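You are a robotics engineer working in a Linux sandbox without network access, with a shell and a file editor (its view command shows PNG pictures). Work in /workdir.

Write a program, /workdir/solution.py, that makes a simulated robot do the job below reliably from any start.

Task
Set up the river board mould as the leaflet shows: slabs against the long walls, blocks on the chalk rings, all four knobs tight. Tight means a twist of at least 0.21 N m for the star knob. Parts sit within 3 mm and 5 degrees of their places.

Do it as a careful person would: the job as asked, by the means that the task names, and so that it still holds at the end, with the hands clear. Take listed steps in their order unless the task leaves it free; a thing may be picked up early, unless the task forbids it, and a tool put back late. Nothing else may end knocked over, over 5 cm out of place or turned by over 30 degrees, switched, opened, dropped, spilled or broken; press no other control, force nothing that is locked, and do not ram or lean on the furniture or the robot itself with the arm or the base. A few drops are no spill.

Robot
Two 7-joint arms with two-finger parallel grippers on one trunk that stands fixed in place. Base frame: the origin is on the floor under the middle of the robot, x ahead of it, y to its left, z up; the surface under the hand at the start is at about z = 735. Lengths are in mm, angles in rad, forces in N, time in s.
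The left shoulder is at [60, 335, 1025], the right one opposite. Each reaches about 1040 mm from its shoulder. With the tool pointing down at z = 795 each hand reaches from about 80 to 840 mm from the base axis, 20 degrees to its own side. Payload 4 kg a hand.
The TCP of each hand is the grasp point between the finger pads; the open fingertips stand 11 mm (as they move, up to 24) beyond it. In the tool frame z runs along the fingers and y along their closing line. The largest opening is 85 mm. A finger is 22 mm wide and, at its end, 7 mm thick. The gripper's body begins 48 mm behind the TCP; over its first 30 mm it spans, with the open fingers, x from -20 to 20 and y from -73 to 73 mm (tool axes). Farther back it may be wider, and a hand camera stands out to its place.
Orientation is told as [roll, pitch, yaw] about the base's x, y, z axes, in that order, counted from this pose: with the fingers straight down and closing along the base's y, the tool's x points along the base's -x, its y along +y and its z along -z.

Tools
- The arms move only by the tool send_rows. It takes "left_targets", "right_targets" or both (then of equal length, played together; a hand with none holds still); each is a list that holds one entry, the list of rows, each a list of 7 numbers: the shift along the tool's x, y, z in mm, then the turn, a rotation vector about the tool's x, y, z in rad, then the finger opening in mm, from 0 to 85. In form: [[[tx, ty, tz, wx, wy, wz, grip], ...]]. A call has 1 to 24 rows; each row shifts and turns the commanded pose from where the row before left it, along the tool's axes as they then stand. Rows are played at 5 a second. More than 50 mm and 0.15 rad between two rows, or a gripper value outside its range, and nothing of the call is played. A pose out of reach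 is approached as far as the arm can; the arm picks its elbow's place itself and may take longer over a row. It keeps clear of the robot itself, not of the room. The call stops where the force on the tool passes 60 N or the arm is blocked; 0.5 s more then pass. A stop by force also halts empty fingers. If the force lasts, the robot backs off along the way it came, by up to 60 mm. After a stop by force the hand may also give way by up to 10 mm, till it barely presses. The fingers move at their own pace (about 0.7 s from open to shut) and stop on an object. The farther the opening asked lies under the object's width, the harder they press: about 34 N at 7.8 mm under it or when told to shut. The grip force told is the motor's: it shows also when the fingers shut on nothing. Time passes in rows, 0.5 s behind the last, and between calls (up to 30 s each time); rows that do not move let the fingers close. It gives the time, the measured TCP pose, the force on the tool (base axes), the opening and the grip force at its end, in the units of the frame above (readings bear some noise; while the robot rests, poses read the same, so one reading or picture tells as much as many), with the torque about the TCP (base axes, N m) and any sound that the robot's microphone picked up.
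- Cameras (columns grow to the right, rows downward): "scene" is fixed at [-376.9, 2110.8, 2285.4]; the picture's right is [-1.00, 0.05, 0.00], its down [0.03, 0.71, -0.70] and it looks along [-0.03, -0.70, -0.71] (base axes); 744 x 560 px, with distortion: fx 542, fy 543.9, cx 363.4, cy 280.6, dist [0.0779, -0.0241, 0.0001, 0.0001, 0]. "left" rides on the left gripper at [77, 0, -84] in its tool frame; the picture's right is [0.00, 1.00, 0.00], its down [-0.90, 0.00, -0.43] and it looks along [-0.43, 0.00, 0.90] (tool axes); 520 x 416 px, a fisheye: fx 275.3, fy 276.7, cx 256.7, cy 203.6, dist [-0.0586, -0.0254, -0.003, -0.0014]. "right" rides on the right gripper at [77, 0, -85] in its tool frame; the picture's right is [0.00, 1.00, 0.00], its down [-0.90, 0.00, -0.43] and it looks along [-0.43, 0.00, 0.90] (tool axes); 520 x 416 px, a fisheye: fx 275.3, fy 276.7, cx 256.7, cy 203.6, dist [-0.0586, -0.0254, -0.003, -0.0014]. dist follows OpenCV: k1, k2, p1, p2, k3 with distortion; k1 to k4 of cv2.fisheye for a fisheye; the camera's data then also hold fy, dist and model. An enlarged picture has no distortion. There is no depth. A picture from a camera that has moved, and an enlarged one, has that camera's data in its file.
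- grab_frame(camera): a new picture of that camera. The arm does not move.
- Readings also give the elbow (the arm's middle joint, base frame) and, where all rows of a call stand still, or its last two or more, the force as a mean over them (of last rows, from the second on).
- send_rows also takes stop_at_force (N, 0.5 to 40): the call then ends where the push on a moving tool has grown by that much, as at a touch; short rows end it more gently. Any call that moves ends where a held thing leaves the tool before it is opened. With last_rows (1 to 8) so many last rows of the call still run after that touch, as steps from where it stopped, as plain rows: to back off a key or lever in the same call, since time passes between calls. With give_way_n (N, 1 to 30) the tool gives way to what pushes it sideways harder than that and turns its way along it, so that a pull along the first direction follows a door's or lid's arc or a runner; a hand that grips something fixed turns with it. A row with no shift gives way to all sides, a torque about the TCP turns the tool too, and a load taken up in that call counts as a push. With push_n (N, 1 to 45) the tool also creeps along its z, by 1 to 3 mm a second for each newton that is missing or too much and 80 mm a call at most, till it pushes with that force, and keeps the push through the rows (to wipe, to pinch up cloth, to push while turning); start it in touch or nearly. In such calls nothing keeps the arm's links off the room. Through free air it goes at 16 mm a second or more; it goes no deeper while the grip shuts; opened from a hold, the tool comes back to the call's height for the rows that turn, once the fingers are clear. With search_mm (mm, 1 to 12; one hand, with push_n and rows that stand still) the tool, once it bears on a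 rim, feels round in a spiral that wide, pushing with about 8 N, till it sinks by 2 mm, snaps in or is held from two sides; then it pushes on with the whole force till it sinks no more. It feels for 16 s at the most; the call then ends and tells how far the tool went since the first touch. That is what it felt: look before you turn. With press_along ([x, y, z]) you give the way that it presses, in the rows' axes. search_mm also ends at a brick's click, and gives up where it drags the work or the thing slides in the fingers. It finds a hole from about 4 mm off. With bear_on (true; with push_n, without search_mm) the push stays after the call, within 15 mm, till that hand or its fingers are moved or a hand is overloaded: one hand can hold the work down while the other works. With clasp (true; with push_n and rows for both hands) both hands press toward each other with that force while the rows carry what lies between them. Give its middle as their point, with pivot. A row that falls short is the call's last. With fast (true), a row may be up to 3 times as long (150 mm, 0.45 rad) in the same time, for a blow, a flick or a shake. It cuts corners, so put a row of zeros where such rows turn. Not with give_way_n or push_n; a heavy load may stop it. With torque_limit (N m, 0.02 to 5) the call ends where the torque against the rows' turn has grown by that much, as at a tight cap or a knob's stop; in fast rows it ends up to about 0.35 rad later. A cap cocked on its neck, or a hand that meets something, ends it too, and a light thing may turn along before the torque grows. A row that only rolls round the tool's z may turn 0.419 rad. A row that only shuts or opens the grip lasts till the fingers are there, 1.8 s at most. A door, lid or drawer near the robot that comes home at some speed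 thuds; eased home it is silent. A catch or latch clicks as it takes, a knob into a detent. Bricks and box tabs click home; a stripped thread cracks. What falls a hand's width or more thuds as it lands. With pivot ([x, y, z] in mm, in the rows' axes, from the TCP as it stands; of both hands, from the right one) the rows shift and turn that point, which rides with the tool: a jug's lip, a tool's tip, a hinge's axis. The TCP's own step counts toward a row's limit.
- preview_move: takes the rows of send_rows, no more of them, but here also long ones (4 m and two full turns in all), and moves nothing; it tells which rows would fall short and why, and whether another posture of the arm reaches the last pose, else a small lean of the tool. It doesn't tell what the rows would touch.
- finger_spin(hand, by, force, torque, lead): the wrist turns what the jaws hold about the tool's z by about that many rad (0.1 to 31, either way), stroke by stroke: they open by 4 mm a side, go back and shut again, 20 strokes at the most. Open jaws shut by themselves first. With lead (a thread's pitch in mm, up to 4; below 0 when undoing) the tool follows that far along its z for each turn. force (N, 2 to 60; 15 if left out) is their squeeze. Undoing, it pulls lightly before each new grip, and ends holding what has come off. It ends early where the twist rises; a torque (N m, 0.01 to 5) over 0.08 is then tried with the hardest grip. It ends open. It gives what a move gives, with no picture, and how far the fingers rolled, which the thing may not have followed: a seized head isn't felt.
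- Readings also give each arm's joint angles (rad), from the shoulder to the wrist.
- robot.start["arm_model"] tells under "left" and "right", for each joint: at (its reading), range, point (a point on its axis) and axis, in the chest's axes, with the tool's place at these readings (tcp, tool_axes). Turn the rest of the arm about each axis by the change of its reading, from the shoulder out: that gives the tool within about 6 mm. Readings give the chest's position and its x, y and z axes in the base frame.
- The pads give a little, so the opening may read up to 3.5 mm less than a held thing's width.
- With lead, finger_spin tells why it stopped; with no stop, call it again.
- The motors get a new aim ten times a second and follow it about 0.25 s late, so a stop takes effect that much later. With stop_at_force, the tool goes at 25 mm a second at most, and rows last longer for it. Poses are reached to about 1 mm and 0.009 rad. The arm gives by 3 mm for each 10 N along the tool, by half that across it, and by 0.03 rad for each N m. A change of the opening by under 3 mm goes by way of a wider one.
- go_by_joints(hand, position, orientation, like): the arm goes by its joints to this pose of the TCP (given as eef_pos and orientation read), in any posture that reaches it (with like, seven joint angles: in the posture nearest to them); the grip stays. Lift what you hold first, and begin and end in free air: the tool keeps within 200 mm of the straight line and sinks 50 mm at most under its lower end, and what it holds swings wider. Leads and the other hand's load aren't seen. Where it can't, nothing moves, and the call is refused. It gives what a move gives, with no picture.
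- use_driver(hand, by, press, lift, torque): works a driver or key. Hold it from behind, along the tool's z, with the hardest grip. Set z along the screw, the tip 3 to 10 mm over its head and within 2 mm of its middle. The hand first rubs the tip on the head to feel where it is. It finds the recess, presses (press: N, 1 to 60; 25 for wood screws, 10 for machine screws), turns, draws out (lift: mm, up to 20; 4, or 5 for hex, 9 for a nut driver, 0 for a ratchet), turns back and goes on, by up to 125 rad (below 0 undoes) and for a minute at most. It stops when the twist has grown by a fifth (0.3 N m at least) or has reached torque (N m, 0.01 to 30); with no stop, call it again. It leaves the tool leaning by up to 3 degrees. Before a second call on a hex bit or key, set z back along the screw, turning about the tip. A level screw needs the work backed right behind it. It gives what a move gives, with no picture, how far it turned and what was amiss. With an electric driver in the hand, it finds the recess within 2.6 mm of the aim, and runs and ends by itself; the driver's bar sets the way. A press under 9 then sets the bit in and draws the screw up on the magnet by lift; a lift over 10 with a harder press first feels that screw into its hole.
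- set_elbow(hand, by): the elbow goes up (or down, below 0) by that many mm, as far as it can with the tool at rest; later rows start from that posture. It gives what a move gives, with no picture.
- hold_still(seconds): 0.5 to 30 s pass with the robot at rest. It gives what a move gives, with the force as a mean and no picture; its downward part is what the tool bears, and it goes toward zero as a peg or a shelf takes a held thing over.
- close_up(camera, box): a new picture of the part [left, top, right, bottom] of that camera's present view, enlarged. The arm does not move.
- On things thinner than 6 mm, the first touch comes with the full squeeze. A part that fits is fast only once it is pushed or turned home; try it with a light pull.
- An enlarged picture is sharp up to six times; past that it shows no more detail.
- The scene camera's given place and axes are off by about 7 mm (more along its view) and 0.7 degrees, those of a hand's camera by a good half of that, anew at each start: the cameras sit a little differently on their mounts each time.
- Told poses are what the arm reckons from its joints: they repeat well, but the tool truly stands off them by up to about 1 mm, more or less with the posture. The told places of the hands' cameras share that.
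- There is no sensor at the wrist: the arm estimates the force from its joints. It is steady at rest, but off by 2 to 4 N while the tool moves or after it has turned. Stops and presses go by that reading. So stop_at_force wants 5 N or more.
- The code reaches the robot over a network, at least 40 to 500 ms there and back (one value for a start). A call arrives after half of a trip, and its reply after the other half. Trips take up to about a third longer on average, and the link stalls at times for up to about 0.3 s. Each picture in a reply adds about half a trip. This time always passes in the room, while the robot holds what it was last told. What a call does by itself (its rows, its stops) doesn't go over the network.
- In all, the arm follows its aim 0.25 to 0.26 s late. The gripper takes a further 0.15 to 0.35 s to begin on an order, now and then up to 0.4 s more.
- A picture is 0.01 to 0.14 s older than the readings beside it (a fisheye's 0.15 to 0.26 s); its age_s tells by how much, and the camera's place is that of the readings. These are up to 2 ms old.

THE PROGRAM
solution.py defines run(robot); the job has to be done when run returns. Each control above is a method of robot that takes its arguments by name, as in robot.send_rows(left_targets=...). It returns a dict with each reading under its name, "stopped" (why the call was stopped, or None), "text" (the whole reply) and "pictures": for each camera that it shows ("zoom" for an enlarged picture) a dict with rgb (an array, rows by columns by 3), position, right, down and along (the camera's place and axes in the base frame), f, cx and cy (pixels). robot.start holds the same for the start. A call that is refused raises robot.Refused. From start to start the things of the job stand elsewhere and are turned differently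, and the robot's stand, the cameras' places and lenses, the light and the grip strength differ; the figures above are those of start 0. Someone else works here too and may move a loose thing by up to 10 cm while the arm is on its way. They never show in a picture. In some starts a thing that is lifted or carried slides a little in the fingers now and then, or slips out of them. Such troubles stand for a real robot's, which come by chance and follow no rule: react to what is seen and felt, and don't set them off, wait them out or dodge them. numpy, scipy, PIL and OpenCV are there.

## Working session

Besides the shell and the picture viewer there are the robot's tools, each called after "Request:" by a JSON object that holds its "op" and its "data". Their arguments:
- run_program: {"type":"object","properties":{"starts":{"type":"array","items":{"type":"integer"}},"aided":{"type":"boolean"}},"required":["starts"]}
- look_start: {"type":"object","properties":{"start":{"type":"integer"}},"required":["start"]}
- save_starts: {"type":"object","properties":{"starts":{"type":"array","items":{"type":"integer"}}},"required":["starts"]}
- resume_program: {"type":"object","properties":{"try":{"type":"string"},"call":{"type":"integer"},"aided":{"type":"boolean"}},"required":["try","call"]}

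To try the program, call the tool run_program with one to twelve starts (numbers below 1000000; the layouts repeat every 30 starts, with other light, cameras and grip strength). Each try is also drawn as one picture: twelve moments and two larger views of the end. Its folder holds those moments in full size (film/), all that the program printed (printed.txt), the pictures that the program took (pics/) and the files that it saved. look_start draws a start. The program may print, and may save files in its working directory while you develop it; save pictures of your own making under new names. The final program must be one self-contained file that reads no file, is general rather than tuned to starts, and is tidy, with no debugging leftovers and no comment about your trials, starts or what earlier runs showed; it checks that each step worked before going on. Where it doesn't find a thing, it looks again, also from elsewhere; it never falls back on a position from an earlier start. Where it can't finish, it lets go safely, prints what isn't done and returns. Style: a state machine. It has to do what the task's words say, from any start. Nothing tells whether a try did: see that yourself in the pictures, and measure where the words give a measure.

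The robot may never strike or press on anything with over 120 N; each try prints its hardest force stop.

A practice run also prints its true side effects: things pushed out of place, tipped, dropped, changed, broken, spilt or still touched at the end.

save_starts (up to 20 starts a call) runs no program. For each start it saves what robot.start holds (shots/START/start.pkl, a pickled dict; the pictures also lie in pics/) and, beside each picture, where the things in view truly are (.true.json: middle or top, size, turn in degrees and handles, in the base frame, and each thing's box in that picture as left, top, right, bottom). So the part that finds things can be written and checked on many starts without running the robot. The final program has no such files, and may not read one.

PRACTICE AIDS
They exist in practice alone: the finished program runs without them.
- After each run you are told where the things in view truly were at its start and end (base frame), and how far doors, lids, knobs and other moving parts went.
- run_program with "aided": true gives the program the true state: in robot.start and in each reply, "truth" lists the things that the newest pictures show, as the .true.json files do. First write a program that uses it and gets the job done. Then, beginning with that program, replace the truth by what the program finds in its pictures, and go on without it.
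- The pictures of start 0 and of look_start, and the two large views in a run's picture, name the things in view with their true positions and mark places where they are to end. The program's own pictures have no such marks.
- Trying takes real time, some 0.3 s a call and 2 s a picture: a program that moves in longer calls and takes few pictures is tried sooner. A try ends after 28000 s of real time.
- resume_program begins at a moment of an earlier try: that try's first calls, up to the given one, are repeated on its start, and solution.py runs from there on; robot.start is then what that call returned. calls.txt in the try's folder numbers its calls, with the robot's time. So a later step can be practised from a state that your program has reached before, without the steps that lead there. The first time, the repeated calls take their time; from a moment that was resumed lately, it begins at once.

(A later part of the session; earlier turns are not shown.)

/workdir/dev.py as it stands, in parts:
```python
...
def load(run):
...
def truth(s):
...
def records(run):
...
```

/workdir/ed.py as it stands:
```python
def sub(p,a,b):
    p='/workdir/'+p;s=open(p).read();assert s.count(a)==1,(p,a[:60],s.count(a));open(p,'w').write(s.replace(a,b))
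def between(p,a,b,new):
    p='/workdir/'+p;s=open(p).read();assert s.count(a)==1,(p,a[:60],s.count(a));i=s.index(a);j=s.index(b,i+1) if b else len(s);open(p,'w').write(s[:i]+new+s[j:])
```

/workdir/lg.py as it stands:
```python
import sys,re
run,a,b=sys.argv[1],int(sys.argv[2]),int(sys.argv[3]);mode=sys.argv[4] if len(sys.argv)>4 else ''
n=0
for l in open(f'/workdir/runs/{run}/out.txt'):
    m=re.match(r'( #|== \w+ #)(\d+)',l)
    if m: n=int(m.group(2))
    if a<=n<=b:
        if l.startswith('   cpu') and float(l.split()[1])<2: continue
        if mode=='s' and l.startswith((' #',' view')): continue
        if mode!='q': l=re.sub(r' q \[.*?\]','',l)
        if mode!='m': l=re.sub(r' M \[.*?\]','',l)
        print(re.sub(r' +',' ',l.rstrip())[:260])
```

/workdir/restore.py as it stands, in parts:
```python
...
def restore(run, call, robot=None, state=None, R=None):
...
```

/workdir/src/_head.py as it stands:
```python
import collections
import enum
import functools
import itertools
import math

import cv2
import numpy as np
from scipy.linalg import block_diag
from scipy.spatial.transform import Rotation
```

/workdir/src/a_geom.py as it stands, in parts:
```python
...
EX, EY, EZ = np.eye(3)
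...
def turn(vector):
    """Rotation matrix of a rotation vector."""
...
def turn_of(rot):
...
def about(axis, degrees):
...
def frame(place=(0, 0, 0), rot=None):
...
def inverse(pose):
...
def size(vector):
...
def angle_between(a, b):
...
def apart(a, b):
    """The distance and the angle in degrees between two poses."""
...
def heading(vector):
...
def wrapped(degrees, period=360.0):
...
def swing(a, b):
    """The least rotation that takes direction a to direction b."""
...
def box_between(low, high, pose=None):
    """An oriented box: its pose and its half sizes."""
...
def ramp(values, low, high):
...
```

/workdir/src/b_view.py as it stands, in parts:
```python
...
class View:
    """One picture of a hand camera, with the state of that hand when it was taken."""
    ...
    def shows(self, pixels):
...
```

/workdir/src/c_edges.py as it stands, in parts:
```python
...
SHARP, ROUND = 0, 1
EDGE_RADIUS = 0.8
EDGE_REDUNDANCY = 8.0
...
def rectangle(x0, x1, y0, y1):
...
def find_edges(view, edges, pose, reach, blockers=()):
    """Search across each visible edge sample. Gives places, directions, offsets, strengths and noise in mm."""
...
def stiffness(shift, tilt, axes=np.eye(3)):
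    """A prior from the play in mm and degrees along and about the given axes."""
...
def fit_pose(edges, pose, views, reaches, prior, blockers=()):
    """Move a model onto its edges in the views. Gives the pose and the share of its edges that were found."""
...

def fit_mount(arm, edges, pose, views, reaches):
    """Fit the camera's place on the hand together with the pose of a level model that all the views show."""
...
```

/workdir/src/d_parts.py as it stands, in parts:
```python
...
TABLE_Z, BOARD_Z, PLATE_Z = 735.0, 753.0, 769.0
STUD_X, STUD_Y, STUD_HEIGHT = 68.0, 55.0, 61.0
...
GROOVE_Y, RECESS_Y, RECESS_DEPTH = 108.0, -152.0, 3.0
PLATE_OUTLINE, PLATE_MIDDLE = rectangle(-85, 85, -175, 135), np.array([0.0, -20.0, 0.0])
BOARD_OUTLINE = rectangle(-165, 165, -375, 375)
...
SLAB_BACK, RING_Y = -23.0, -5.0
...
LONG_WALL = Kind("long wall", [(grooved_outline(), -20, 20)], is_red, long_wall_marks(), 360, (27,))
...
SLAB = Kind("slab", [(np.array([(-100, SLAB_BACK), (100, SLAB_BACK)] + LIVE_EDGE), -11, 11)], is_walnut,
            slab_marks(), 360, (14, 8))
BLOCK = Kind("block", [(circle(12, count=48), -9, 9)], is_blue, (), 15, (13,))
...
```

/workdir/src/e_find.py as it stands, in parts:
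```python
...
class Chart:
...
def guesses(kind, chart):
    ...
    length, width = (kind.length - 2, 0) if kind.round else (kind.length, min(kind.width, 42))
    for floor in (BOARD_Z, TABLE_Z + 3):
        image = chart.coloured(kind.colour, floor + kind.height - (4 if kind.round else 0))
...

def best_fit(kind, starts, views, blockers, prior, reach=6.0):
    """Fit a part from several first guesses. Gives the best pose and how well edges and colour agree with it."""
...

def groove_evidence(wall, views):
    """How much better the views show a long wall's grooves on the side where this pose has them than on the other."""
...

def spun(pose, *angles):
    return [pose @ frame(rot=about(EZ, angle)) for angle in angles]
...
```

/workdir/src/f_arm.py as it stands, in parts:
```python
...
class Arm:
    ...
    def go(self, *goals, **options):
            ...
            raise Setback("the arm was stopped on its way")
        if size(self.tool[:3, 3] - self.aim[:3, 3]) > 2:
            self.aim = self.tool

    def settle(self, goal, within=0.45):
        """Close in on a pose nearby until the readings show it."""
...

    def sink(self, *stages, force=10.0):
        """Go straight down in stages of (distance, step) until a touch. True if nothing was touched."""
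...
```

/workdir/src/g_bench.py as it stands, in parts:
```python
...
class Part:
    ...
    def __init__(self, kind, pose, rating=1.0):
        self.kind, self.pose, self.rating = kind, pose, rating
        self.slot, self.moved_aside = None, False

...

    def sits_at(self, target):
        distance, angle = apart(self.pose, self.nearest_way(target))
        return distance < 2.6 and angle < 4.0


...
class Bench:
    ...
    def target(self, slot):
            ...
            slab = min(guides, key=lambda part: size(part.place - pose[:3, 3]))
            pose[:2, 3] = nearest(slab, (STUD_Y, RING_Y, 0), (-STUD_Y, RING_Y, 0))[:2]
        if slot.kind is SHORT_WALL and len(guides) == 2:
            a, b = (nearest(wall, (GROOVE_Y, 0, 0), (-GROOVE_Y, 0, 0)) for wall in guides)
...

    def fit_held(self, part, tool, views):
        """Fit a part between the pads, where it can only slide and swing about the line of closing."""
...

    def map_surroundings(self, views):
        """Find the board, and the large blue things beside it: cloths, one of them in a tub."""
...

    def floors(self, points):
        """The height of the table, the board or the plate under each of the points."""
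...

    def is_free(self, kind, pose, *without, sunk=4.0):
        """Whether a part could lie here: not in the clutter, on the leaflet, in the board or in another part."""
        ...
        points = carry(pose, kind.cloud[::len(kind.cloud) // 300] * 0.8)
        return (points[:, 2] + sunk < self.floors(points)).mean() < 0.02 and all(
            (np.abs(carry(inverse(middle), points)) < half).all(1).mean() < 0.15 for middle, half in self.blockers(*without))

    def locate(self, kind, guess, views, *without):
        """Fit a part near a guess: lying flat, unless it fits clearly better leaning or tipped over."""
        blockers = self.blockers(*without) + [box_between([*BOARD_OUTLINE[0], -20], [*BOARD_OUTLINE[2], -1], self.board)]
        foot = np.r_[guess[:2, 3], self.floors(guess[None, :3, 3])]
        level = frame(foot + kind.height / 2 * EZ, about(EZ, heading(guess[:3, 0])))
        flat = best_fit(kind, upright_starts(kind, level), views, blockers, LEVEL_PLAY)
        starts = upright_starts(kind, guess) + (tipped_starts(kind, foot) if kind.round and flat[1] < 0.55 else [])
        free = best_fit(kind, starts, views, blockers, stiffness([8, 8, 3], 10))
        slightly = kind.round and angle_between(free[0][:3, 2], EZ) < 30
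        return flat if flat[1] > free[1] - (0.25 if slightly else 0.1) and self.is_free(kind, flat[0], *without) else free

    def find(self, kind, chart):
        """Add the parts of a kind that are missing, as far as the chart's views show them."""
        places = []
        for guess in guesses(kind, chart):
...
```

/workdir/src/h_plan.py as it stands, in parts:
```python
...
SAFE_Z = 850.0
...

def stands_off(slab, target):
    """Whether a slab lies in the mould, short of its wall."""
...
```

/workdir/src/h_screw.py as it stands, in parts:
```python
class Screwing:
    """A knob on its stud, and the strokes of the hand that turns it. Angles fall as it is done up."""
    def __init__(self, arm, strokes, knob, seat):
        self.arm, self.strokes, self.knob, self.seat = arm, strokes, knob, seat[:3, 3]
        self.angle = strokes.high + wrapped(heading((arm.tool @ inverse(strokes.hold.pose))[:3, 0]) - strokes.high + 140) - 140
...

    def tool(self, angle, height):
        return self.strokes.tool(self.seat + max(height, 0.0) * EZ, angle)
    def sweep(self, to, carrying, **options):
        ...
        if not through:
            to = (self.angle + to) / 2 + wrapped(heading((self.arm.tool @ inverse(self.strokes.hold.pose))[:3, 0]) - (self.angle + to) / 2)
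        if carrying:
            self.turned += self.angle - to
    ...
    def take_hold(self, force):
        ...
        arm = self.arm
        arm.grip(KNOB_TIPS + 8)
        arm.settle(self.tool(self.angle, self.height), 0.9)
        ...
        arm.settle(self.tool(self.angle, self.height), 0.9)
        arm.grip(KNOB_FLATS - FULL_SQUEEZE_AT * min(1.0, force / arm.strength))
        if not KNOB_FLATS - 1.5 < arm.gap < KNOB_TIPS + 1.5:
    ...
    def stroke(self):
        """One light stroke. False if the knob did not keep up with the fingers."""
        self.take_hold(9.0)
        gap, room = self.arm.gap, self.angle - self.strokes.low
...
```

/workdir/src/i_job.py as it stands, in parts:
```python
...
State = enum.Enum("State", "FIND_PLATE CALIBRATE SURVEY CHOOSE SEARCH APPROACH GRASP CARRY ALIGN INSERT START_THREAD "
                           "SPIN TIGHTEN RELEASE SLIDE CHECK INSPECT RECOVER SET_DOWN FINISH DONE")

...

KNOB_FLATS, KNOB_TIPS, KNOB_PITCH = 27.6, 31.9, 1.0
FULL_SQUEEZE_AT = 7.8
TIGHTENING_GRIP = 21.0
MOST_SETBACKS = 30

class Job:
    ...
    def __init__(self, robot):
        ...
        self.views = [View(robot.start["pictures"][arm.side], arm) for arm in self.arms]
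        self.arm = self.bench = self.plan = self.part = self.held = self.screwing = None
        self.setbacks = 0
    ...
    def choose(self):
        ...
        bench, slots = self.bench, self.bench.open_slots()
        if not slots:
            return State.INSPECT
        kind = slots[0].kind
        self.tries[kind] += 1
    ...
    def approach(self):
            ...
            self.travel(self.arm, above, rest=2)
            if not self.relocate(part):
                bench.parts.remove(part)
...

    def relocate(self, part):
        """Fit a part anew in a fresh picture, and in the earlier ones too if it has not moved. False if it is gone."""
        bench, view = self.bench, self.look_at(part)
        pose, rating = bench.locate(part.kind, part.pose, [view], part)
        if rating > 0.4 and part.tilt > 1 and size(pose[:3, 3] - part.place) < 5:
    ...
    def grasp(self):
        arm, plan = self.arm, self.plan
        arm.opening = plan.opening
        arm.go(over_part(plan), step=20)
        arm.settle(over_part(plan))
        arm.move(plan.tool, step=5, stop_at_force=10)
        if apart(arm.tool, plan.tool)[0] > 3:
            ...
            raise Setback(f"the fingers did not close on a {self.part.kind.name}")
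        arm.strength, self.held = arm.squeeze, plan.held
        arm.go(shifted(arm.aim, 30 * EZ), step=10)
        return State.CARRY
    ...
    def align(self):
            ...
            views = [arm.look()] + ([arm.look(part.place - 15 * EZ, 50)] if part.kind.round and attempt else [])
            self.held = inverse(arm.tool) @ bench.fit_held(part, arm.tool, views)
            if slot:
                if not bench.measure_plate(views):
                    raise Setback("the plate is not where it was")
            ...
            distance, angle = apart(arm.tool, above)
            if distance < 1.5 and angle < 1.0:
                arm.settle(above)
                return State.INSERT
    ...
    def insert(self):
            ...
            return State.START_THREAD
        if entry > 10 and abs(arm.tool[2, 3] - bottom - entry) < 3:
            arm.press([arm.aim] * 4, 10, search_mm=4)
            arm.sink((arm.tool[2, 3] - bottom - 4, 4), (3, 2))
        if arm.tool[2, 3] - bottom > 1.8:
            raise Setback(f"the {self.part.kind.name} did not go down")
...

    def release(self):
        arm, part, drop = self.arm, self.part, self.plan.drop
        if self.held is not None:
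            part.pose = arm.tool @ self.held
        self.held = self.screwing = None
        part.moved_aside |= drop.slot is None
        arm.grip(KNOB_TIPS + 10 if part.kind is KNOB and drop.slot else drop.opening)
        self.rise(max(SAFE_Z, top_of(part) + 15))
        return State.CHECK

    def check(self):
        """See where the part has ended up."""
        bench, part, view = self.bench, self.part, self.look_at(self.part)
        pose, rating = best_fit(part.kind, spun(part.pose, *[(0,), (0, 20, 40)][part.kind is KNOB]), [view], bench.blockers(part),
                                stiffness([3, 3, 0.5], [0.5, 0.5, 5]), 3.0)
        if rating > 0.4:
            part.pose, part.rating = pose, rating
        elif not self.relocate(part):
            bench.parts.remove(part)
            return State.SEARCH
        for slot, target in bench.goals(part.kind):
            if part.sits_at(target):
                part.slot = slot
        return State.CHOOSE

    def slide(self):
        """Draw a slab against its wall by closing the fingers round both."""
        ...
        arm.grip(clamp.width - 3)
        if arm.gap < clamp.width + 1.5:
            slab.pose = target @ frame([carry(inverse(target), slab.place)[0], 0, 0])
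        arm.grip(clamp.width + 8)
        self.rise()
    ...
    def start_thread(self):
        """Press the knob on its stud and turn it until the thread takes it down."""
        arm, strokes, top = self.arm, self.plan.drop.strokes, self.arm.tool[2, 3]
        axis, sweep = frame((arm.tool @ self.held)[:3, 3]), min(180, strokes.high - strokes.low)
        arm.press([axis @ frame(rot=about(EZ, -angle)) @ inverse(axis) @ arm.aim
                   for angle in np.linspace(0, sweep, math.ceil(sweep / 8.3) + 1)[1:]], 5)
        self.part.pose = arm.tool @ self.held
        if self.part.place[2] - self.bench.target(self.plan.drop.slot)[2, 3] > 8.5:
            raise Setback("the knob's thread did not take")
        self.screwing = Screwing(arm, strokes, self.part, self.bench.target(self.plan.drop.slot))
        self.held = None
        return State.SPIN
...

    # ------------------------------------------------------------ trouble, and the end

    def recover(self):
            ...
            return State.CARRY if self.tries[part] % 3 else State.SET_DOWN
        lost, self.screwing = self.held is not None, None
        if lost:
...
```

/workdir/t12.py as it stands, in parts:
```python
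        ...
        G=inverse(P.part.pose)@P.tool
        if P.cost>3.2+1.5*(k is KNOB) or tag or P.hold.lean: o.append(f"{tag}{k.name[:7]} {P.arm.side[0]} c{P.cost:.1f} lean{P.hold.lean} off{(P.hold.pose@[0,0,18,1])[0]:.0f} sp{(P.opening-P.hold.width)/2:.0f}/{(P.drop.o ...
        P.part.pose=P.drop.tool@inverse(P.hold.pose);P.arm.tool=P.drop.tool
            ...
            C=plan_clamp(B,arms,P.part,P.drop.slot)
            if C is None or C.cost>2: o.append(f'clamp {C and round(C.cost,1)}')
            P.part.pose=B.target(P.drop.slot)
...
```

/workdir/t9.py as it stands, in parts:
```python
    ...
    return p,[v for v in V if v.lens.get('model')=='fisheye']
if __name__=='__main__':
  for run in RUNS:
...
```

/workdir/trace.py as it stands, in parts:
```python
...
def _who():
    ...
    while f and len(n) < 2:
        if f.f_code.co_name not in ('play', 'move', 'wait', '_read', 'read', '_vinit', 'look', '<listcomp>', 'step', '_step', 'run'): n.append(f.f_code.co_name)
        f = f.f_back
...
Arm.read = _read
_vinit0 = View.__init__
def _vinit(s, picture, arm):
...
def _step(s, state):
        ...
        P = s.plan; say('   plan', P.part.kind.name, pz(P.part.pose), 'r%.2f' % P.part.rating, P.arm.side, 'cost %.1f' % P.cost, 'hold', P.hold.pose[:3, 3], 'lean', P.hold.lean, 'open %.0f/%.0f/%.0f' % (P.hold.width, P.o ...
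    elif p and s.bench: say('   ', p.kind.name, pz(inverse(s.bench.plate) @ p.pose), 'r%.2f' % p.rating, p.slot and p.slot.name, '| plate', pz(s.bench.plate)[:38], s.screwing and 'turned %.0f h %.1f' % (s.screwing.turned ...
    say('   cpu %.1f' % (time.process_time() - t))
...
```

View /workdir/pics/a.png

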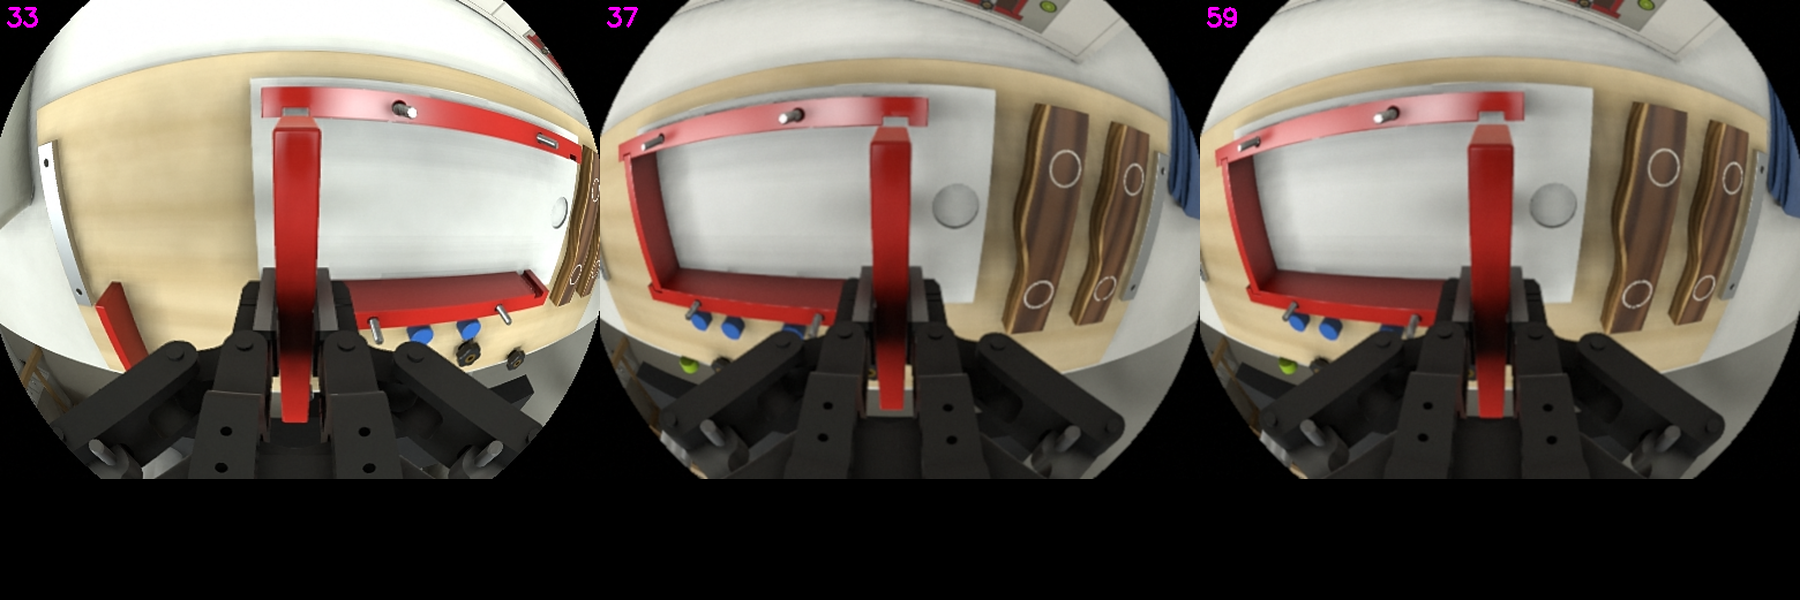

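```bash
cd /workdir; python - <<'E'
from ed import *
sub('src/c_edges.py','EDGE_RADIUS = 0.8','EDGE_RADIUS = 1.0')
sub('src/c_edges.py','''def fit_mount(''','''def edges_as_seen(edges, pose, view, blockers):
    """The edges that a view shows of a model at a known pose, each moved to where it shows."""
    _, across, offsets, strength, _, rows = find_edges(view, edges, pose, 1.5, blockers)
    rows[:, :3] += across * offsets[:, None] @ pose[:3, :3]
    return rows[strength > 0.5]


def fit_mount(''')
between('src/e_find.py','def best_fit(','def groove_evidence','''def best_fit(kind, starts, views, blockers, prior, reach=6.0, edges=None):
    """Fit a part from several first guesses. Gives the best pose and how well edges and colour agree with it."""
    edges = kind.edges if edges is None else edges
    rough = [fit_pose(edges, start, views, reach * np.array([1, 0.7, 0.45, 0.3]), prior, blockers) for start in starts]
    rough.sort(key=lambda fit: -fit[1] * (0.3 + colour_match(kind, fit[0], views, blockers)))
    fine = [fit_pose(edges, pose, views, (1.5, 1.0, 1.0), prior, blockers) for pose, _ in rough[:3]]
    rated = [(pose, share * ramp(colour_match(kind, pose, views, blockers), 0.2, 0.6)) for pose, share in fine]
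    return max(rated, key=lambda fit: fit[1])


''')
between('src/g_bench.py','    def fit_held(','    def map_surroundings','''    def fit_gripped(self, part, tool, view):
        """Fit a part on which the pads have just shut, and keep how its edges show, to tell later if it has slid."""
        blockers, part.look = self.blockers(part), None
        pose, rating = best_fit(part.kind, [part.pose], [view], blockers, stiffness([0.3, 2, 0.1], [1, 0.1, 1.5], tool[:3, :3]), 3.0)
        if rating > 0.5:
            part.pose, part.look = pose, edges_as_seen(part.kind.edges, pose, view, blockers)

    def fit_held(self, part, tool, views):
        """Fit a part between the pads. They let it slide, and swing about their line, but mostly it stays as it was."""
        blockers, axes, spin = self.blockers(part), tool[:3, :3], 5 if part.kind is KNOB else 0.7
        steady = best_fit(part.kind, [part.pose], views, blockers, stiffness([0.8, 1, 0.15], [0.5, 0.15, spin], axes), 2.5, part.look)
        starts = [tool @ frame([0, 0, drop], about(EY, swung)) @ inverse(tool) @ part.pose
                  for drop, swung in itertools.product((0, 5), (0, -8, 8) if steady[1] > 0.7 else (0, -8, 8, -18, 18, -30, 30))]
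        slid = best_fit(part.kind, starts, views, blockers, stiffness([5, 1, 5], [0.5, 8, spin], axes), 4.0, part.look)
        distance, angle = apart(steady[0], slid[0])
        clearly = slid[1] > steady[1] + 0.04 and (distance > 1.2 or angle > (4 if part.kind.round else 1.2))
        pose, rating = slid if clearly else steady
        if rating < 0.4:
            raise Setback(f"the {part.kind.name} does not show in the fingers")
        part.pose, part.rating = pose, rating

''')
sub('src/g_bench.py','self.slot, self.moved_aside = None, False','self.slot, self.look, self.screwing, self.moved_aside = None, None, None, False')
sub('src/g_bench.py','''    def sits_at(self, target):
        distance, angle = apart(self.pose, self.nearest_way(target))
        return distance < 2.6 and angle < 4.0
''','''    def sits_at(self, target):
        distance, angle = apart(self.pose, self.nearest_way(target))
        return distance < {BLOCK: 1.8, LEVEL: 1.7}.get(self.kind, 2.7) and angle < 4.0
''')
sub('src/g_bench.py','''            pose[:2, 3] = nearest(slab, (STUD_Y, RING_Y, 0), (-STUD_Y, RING_Y, 0))[:2]
''','''            pose[:2, 3] += 0.6 * (nearest(slab, (STUD_Y, RING_Y, 0), (-STUD_Y, RING_Y, 0)) - pose[:3, 3])[:2]
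''')
between('src/g_bench.py','    def floors(','    def is_free','''    def floors(self, points, *without):
        """The height of what lies under each of the points: the table, the board, the plate or a slab in the mould."""
        heights = np.full(len(points), TABLE_Z)
        slabs = [(rectangle(-100, 100, SLAB_BACK, 16), slab.pose @ frame(SLAB.height / 2 * EZ))
                 for slab in self.seated(SLAB) if slab not in without]
        for outline, top in [(BOARD_OUTLINE, self.board), (PLATE_OUTLINE, self.plate)] + slabs:
            local = carry(inverse(top), points)[:, :2]
            heights[((local > outline.min(0) + 1) & (local < outline.max(0) - 1)).all(1)] = top[2, 3]
        return heights

''')
sub('src/g_bench.py','(points[:, 2] + sunk < self.floors(points))','(points[:, 2] + sunk < self.floors(points, *without))')
between('src/g_bench.py','    def locate(','    def find(','''    def locate(self, kind, guess, views, *without):
        """Fit a part near a guess: lying flat, unless it fits clearly better leaning or tipped over."""
        blockers = self.blockers(*without) + [box_between([*BOARD_OUTLINE[0], -20], [*BOARD_OUTLINE[2], -1], self.board)]
        foot = np.r_[guess[:2, 3], self.floors(guess[None, :3, 3], *without)]
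        level = frame(foot + kind.height / 2 * EZ, about(EZ, heading(guess[:3, 0])))
        flat = best_fit(kind, upright_starts(kind, level), views, blockers, LEVEL_PLAY)
        starts = upright_starts(kind, guess) + (tipped_starts(kind, foot) if kind.round and flat[1] < 0.55 else [])
        free = best_fit(kind, starts, views, blockers, stiffness([8, 8, 3], 10))
        slightly = angle_between(free[0][:3, 2], EZ) < (30 if kind.round else 3.5) and abs(free[0][2, 3] - level[2, 3]) < 7
        lies_flat = flat[1] > free[1] - (0.25 if slightly else 0.1) and self.is_free(kind, flat[0], *without)
        pose, rating = flat if lies_flat else free
        return grooves_sorted(kind, pose, views), rating

''')
between('src/e_find.py','def groove_evidence','def spun(','''def grooves_sorted(kind, pose, views):
    """The pose, turned end for end if it is a long wall's and the views show the grooves on its other side."""
    if kind is not LONG_WALL:
        return pose
    x, y, z = kind.edges[:, :3].T
    grooves = kind.edges[(np.abs(np.abs(x) - GROOVE_Y) < 7.1) & (y > 2) & (y < 7.9) & (z > 19.9)]
    ways = spun(pose, 0, 180)
    this, other = (fit_pose(grooves, way, views, (1.5, 1.0), stiffness(0.3, 0.01))[1] for way in ways)
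    return ways[other > this + 0.15]


''')
sub('src/e_find.py','for floor in (BOARD_Z, TABLE_Z + 3):','for floor in (BOARD_Z, TABLE_Z + 3, PLATE_Z + 10):')
between('src/f_arm.py','    def settle(','    def sink','''    def settle(self, goal):
        """Go to a pose nearby, and once more if the readings show the hand off it by more than its usual play."""
        self.go(goal, step=12)
        distance, angle = apart(self.tool, goal)
        if distance > 1.3 or angle > 0.8:
            self.aim = self.tool
            self.go(goal, step=12)

''')
sub('src/f_arm.py','''        if size(self.tool[:3, 3] - self.aim[:3, 3]) > 2:
            self.aim = self.tool
''','''        if size(self.tool[:3, 3] - self.aim[:3, 3]) > 2.5:
            self.aim = self.tool
''')
# job
sub('src/i_job.py','''        arm.go(over_part(plan), step=20)
        arm.settle(over_part(plan))
''','''        arm.settle(over_part(plan))
''')
sub('src/i_job.py','''        arm.strength, self.held = arm.squeeze, plan.held
''','''        part.pose = squared(part.pose, arm.tool, plan.held)
        if not part.kind.round:
            self.bench.fit_gripped(part, arm.tool, arm.look())
        arm.strength, self.held = arm.squeeze, inverse(arm.tool) @ part.pose
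''')
sub('src/i_job.py','''        arm, plan = self.arm, self.plan
        arm.opening = plan.opening''','''        arm, plan, part = self.arm, self.plan, self.part
        arm.opening = plan.opening''')
sub('src/h_plan.py','''def stands_off(''','''def squared(pose, tool, held):
    """A part's pose once the pads have shut on it and turned it square to them, as it is meant to be held."""
    actual = inverse(tool) @ pose
    swung = turn_of(actual[:3, :3] @ held[:3, :3].T)[1]
    return tool @ frame([actual[0, 3], held[1, 3], actual[2, 3]], turn(swung * EY) @ held[:3, :3])


def stands_off(''')
sub('src/i_job.py','''            self.held = inverse(arm.tool) @ bench.fit_held(part, arm.tool, views)
''','''            bench.fit_held(part, arm.tool, views)
            self.held = inverse(arm.tool) @ part.pose
''')
sub('src/i_job.py','''            if distance < 1.5 and angle < 1.0:
                arm.settle(above)''','''            if distance < 2.5 and angle < 1.5:
                arm.settle(above)''')
sub('src/i_job.py','''        if arm.tool[2, 3] - bottom > 1.8:''','''        if arm.tool[2, 3] - bottom > 3:''')
sub('src/i_job.py','''        if entry > 10 and abs(arm.tool[2, 3] - bottom - entry) < 3:
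            arm.press([arm.aim] * 4, 10, search_mm=4)''','''        if entry and abs(arm.tool[2, 3] - bottom - entry) < min(4, entry / 2):
            arm.press([arm.aim] * 4, 10, search_mm=3)''')
between('src/i_job.py','    def release(self):','    def slide(self):','''    def release(self):
        arm, part, drop = self.arm, self.part, self.plan.drop
        part.pose, self.held = arm.tool @ self.held, None
        part.moved_aside |= drop.slot is None
        arm.grip(drop.opening)
        self.rise(max(SAFE_Z, top_of(part) + 15))
        return State.CHECK

    def check(self):
        """See where the part has ended up."""
        bench, part, view = self.bench, self.part, self.look_at(self.part)
        rating, goals = 0.0, [goal for goal in bench.goals(part.kind) if size(goal[1][:3, 3] - part.place) < 25]
        for slot, target in goals:
            level = frame([*part.place[:2], target[2, 3]], swing(part.pose[:3, 2], EZ) @ part.pose[:3, :3])
            pose, rating = best_fit(part.kind, [level], [view], bench.blockers(part), LEVEL_PLAY, 4.0)
            if rating > 0.5:
                part.pose, part.rating = grooves_sorted(part.kind, pose, [view]), rating
                part.slot = slot if part.sits_at(target) else None
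        if rating <= 0.5 and not self.relocate(part, view):
            bench.parts.remove(part)
            return State.SEARCH
        return State.CHOOSE

''')
sub('src/i_job.py','''    def relocate(self, part):
        """Fit a part anew in a fresh picture, and in the earlier ones too if it has not moved. False if it is gone."""
        bench, view = self.bench, self.look_at(part)
''','''    def relocate(self, part, view):
        """Fit a part anew in a fresh picture, and in the earlier ones too if it has not moved. False if it is gone."""
        bench = self.bench
''')
sub('src/i_job.py','if not self.relocate(part):','if not self.relocate(part, self.look_at(part)):')
sub('src/i_job.py','''        if arm.gap < clamp.width + 1.5:''','''        if arm.gap < clamp.width + 5:''')
sub('src/i_job.py','arm.grip(clamp.width + 8)','arm.grip(arm.gap + 8)')
between('src/i_job.py','        self.screwing = Screwing(','    # ------------------------------------------------------------ trouble','''        knob.slot, self.held = slot, None
        knob.screwing = Screwing(arm, strokes, knob, self.bench.target(slot))
        return State.SPIN

    def regrip(self):
        """Come down round a knob that is on its stud."""
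        knob, screwing = self.part, self.part.screwing
        self.use(screwing.arm)
        arm, screwing.angle = self.arm, screwing.strokes.high - 30
        arm.opening = KNOB_OPENING
        self.travel(arm, screwing.tool(screwing.angle, 40), rest=2)
        self.measure_knob(knob)
        arm.move(screwing.tool(screwing.angle, screwing.height), step=5, stop_at_force=10)
        if apart(arm.tool, screwing.tool(screwing.angle, screwing.height))[0] > 3:
            raise Setback("a finger met the knob")
        return State.TIGHTEN

    def measure_knob(self, knob):
        """See how high a knob stands on its stud and how its star is turned."""
        bench, views = self.bench, [self.arm.look(), self.look_at(knob)]
        if not bench.measure_plate(views):
            raise Setback("the plate is not where it was")
        seat = bench.target(knob.slot)
        starts = [seat @ frame(height * EZ, about(EZ, spin)) for height in (0, 5) for spin in (0, 20, 40)]
        pose, rating = best_fit(KNOB, starts, views[1:], bench.blockers(knob), stiffness([0.5, 0.5, 3], [0.1, 0.1, 10]), 3.0)
        if rating < 0.35:
            raise Setback("the knob does not show on its stud")
        knob.pose = pose
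        knob.screwing.note(seat)

    def spin(self):
        """Run the knob down with a light grip, until it stays behind in the fingers."""
        while self.part.screwing.turned < 14 * 360:
            if not self.part.screwing.stroke():
                return State.TIGHTEN
        self.let_go_of_knob()
        return State.FINISH

    def tighten(self):
        """Turn on with a firm grip. The star only forces the fingers apart at about twice the twist that is asked."""
        screwing = self.part.screwing
        if not screwing.forces_fingers_apart():
            return State.SPIN
        self.let_go_of_knob()
        self.measure_knob(self.part)
        if screwing.height > 2:
            raise Setback("a knob binds before it is down")
        screwing.times_tight += 1
        return State.CHOOSE

    def let_go_of_knob(self):
        self.arm.grip(KNOB_OPENING)
        self.rise(top_of(self.part) + 25)

''')
sub('src/i_job.py','''        arm, strokes, top = self.arm, self.plan.drop.strokes, self.arm.tool[2, 3]
''','''        arm, knob, slot, strokes = self.arm, self.part, self.plan.drop.slot, self.plan.drop.strokes
''')
sub('src/i_job.py','''        self.part.pose = arm.tool @ self.held
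        if self.part.place[2] - self.bench.target(self.plan.drop.slot)[2, 3] > 8.5:''','''        knob.pose = arm.tool @ self.held
        if knob.place[2] - self.bench.target(slot)[2, 3] > 8.5:''')
sub('src/i_job.py','''        if not slots:
            return State.INSPECT
''','''        rounds = 1 if bench.goals(KNOB) else 2
        slack = [knob for knob in bench.seated(KNOB) if knob.screwing.times_tight < rounds]
        if slack:
            self.part = min(slack, key=lambda knob: knob.screwing.arm is not self.arm)
            self.tries[self.part.slot] += 1
            return State.REGRIP if self.tries[self.part.slot] < 5 else State.FINISH
        if not slots:
            return State.INSPECT
''')
sub('src/i_job.py','"SPIN TIGHTEN','"REGRIP SPIN TIGHTEN')
sub('src/i_job.py','self.held = self.screwing = None','self.held = None')
sub('src/i_job.py','lost, self.screwing = self.held is not None, None','lost = self.held is not None')
sub('src/i_job.py','''KNOB_FLATS, KNOB_TIPS, KNOB_PITCH = 27.6, 31.9, 1.0
FULL_SQUEEZE_AT = 7.8
TIGHTENING_GRIP = 21.0
''','')
sub('src/h_screw.py','class Screwing:','''# ---------------------------------------------------------------- turning a knob

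KNOB_FLATS, KNOB_TIPS, KNOB_OPENING, KNOB_PITCH = 27.6, 31.9, 41.0, 1.0
FULL_SQUEEZE_AT = 7.8
RUNNING_GRIP, TIGHTENING_GRIP = 9.0, 21.0


class Screwing:''')
between('src/h_screw.py','        self.arm, self.strokes, self.knob, self.seat =','    def tool(','''        self.arm, self.strokes, self.knob = arm, strokes, knob
        self.angle, self.turned, self.times_tight = self.hand_angle(strokes.high - 130), 0.0, 0
        self.note(seat)

    def note(self, seat):
        """Take over the knob's pose as it was last measured."""
        self.seat = seat[:3, 3]
        self.flats, self.height = heading(self.knob.pose[:3, 0]), self.knob.place[2] - self.seat[2]

    def hand_angle(self, near):
        return near + wrapped(heading((self.arm.tool @ inverse(self.strokes.hold.pose))[:3, 0]) - near)

''')
between('src/h_screw.py','            to = (self.angle + to) / 2 + wrapped','        if carrying:','''            to = self.hand_angle((self.angle + to) / 2)
''')
between('src/h_screw.py','        arm.grip(KNOB_TIPS + 8)','        arm.grip(KNOB_FLATS -','''        arm.grip(KNOB_OPENING)
        if not self.sweep(self.strokes.high - (self.strokes.high - self.flats) % 60, False):
            raise Setback("the open fingers met something at a knob")
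        if apart(arm.tool, arm.aim)[0] > 1.3:
            arm.settle(arm.aim)
''')
sub('src/h_screw.py','self.take_hold(9.0)','self.take_hold(RUNNING_GRIP)')
sub('trace.py',"s.screwing and 'turned %.0f h %.1f' % (s.screwing.turned, s.screwing.height) or ''","p.screwing and 'turned %.0f h %.1f' % (p.screwing.turned, p.screwing.height) or ''")
sub('trace.py',"_vinit0 = View.__init__","""_play0 = Arm.play
def _play(s, poses, *a, **k):
    r = _play0(s, poses, *a, **k)
    if len(poses): say('     err', s.tool[:3, 3] - poses[-1][:3, 3], np.degrees(turn_of(s.tool[:3, :3] @ poses[-1][:3, :3].T)), len(poses))
    return r
Arm.play = _play
_vinit0 = View.__init__""")
sub('trace.py',"('play', 'move',","('play', '_play', 'move',")
sub('lg.py',"        if mode=='s'","        if l.startswith('     err') and mode!='e': continue\n        if mode=='s'")
E
python build.py trace.py
cat > t17.py <<'E'
from dev import *
import time
R=records('015_start0')
j,s,r=restore('015_start0',317,state='CHOOSE',R=R);B=j.bench
for p in B.parts: p.look=p.screwing=None
t=time.time();j.take_stock();print(time.time()-t)
for p in B.loose(): print(p.kind.name,pz(p.pose),round(p.rating,2))
j,s,r=restore('015_start0',190,state='APPROACH',R=R);p=j.part;print(j.relocate(p,j.view_no(r['views'])),pz(p.pose),p.rating)
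E
python t17.py
```

```text
1990 lines
23.96243405342102
slab [618.18 -56.64 780.  ] yaw 89.52 up [ -0.   0. 100.] 0.76
block [446.51   6.57 762.  ] yaw -1.52 up [ -0.  -0. 100.] 0.88
block [449.88 -65.7  762.  ] yaw -0.94 up [ -0.   0. 100.] 0.87
block [ 449.52 -123.78  762.  ] yaw 0.60 up [  0.   0. 100.] 0.86
block [450.83  50.6  762.  ] yaw 1.50 up [  0.  -0. 100.] 0.74
clamp bar [ 558.71 -430.94  758.01] yaw 179.69 up [ -0.   0. 100.] 0.77
clamp bar [560.01 274.77 758.  ] yaw 179.67 up [  0.  -0. 100.] 0.73
knob [388.02 -20.33 762.76] yaw -1.07 up [  0.  -0. 100.] 0.61
knob [371.63  50.12 762.76] yaw 6.56 up [  0.  -0. 100.] 0.6
knob [ 366.27 -244.44  762.76] yaw 18.77 up [  0.  -0. 100.] 0.59
knob [ 407.4  -138.77  762.76] yaw 22.34 up [  0.  -0. 100.] 0.55
spirit level [340.04 135.35 751.3 ] yaw -134.95 up [-99.93  -3.18   2.19] 0.76
True [419.95 105.36 772.99] yaw 179.78 up [  0.  -0. 100.] 0.9197193066365872
```

```bash
cd /workdir; rm -f pics/cal_*.pkl; cat > t18.py <<'E'
from t9 import *
from t12 import park,true_bench
import dev
def survey_bench(run):
    f='pics/bench_%s.pkl'%run
    if not os.path.exists(f):
        p,views=prep(run);B=Bench(p);B.map_surroundings(views)
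        chart=Chart(views,p[:2,3]-(265,540),p[:2,3]+(200,560),3.0)
        for k in KIT: B.find(k,chart)
        pickle.dump((B.plate,B.board,B.clutter,[(q.kind.name,q.pose,q.rating) for q in B.parts]),open(f,'wb'))
    p,b,c,P=pickle.load(open(f,'rb'));B=Bench(p);B.board,B.clutter=b,c
    B.parts=[Part([k for k in KIT if k.name==n][0],x,r) for n,x,r in P]
    class R: start=pickle.load(open('shots/%s/start.pkl'%run.split('start')[1],'rb'))
    arms=[Arm(R,h) for h in('left','right')];[park(a) for a in arms]
    return B,arms
def simulate(B,arms):
    o=[]
    for n in range(24):
        sl=[x for x in B.open_slots() if B.loose(x.kind)]
        if not sl: break
        k=sl[0].kind;parts=B.loose(k);P=plan_next(B,arms,parts)
        if P is None: o.append(f'NOPLAN {k.name} {parts[0].place.round()} t{parts[0].tilt:.0f}');B.parts.remove(parts[0]);continue
        tag='' if P.drop.slot else 'DETOUR '
        if P.cost>3.2+1.5*(k is KNOB)+3*(k is SLAB) or tag or P.hold.lean>10*(k is SLAB): o.append(f"{tag}{k.name[:7]} {P.arm.side[0]} c{P.cost:.1f} lean{P.hold.lean} off{(P.hold.pose@[0,0,18,1])[0]:.0f} sp{(P.opening-P.hold.width)/2:.0f}/{(P.drop.opening-P.hold.width)/2:.0f}"+(f" rng{P.drop.strokes.high-P.drop.strokes.low:.0f}" if P.drop.strokes else ''))
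        P.part.pose=P.drop.tool@P.held;P.arm.tool=P.drop.tool;P.part.moved_aside|=not P.drop.slot
        if k is SLAB and P.drop.slot:
            C=plan_clamp(B,arms,P.part,P.drop.slot)
            if C is None or C.cost>2: o.append(f'clamp {C and round(C.cost,1)}')
            P.part.pose=B.target(P.drop.slot)
        P.part.slot=P.drop.slot
    return '; '.join(o)
if __name__=='__main__':
  for run in RUNS[int(sys.argv[1]):int(sys.argv[2])]:
    B,arms=survey_bench(run);T=truth(int(run.split('start')[1]));t=time.time()
    for q in B.parts:
        d=min(T,key=lambda t:size(t['centre']-q.place));e=q.place-d['centre']
        if size(e)>50 and q.kind is KNOB and q.tilt<1 and q.rating>.52: continue
        if size(e)>3.5 or abs(d['tilt']%180-q.tilt)>4 or d['tilt']>40: print(f"   {q.kind.name} {q.place.round()} err {e.round()} tilt {q.tilt:.0f}/{d['tilt']} up {q.pose[:3,2]} r{q.rating:.2f}")
    print(run,B.plate[:2,3].round(),[k.name for k in KIT if B.missing(k)],simulate(B,arms),round(time.time()-t))
E
(OMP_NUM_THREADS=1 python t18.py 0 5 > a.txt 2>&1 & OMP_NUM_THREADS=1 python t18.py 5 10 > b.txt 2>&1; wait); cat a.txt b.txt
```

```text
   knob [289.   1. 749.] err [ 0. -0.  0.] tilt 86/90 up [-0.94 -0.35  0.07] r0.62
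009_start1 [530.  -4.] [] slab l c5.7 lean20 off46 sp8/2; clamp b l c4.8 lean-20 off51 sp4/6; DETOUR knob l c13.0 lean45 off0 sp8/6 4
   spirit level [ 287. -228.  750.] err [-0.  0. -1.] tilt 89/90 up [-1.    0.06  0.02] r0.86
009_start19 [530.  -5.] [] clamp b l c6.2 lean10 off76 sp8/6; DETOUR spirit  l c7.4 lean45 off-0 sp8/6 4
   clamp bar [555. 316. 740.] err [ 1. -1.  0.] tilt 0/180 up [-0.  0.  1.] r0.84
009_start27 [480. -55.] [] slab r c6.9 lean-10 off75 sp8/2; clamp 2.3; NOPLAN clamp bar [555. 316. 740.] t0 8
   spirit level [339. 135. 750.] err [-2. -0. -1.] tilt 88/90 up [-1.   -0.01  0.04] r0.87
010_start0 [580. -55.] [] slab r c6.5 lean10 off-75 sp8/2; DETOUR spirit  r c8.3 lean45 off-0 sp8/6 4
   knob [384. 150. 749.] err [ 0. -0. -0.] tilt 89/90 up [-1.    0.04  0.02] r0.68
010_start2 [630.  -5.] [] short w l c1.4 lean10 off0 sp8/6; DETOUR knob r c9.5 lean45 off0 sp8/6 4
010_start8 [680. -55.] [] DETOUR long wa l c7.5 lean-10 off-15 sp8/6; long wa r c4.3 lean-20 off-0 sp8/6; NOPLAN short wall [801. 212. 755.] t0; slab r c6.7 lean0 off90 sp8/2; block r c1.3 lean10 off0 sp8/4; block l c1.5 lean10 off0 sp8/4; NOPLAN clamp bar [539. 324. 740.] t0; knob r c4.4 lean10 off0 sp8/6 rng140; knob l c6.2 lean20 off0 sp8/6 rng110 15
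   spirit level [ 519. -368.  749.] err [-1. -0. -2.] tilt 88/90 up [ 0.1  -0.99  0.04] r0.81
010_start9 [580.  46.] [] NOPLAN clamp bar [452. 420. 740.] t0; DETOUR spirit  r c7.3 lean45 off-0 sp8/6 10
   knob [335. -37. 746.] err [-1.  1. -2.] tilt 59/57 up [-0.83 -0.22  0.51] r0.65
010_start11 [579. -55.] [] short w l c1.4 lean10 off0 sp8/6; DETOUR knob l c7.5 lean15 off0 sp8/6 3
   clamp bar [421. 442. 748.] err [ 1.  2. -3.] tilt 9/10 up [0.01 0.16 0.99] r0.70
   spirit level [294.  37. 748.] err [ 1.  1. -3.] tilt 51/47 up [-0.78 -0.04  0.63] r0.65
010_start13 [530.  45.] [] slab r c7.4 lean10 off-75 sp8/2; DETOUR spirit  r c6.2 lean45 off-0 sp8/6 4
   knob [ 223. -253.  752.] err [-98.  61.  -8.] tilt 87/0 up [-1.   -0.    0.06] r0.44
010_start25 [480. -55.] ['knob'] long wa l c4.3 lean0 off0 sp2/6; slab r c7.3 lean-20 off-45 sp8/2; clamp 2.2; NOPLAN knob [ 223. -253.  752.] t87 3
```

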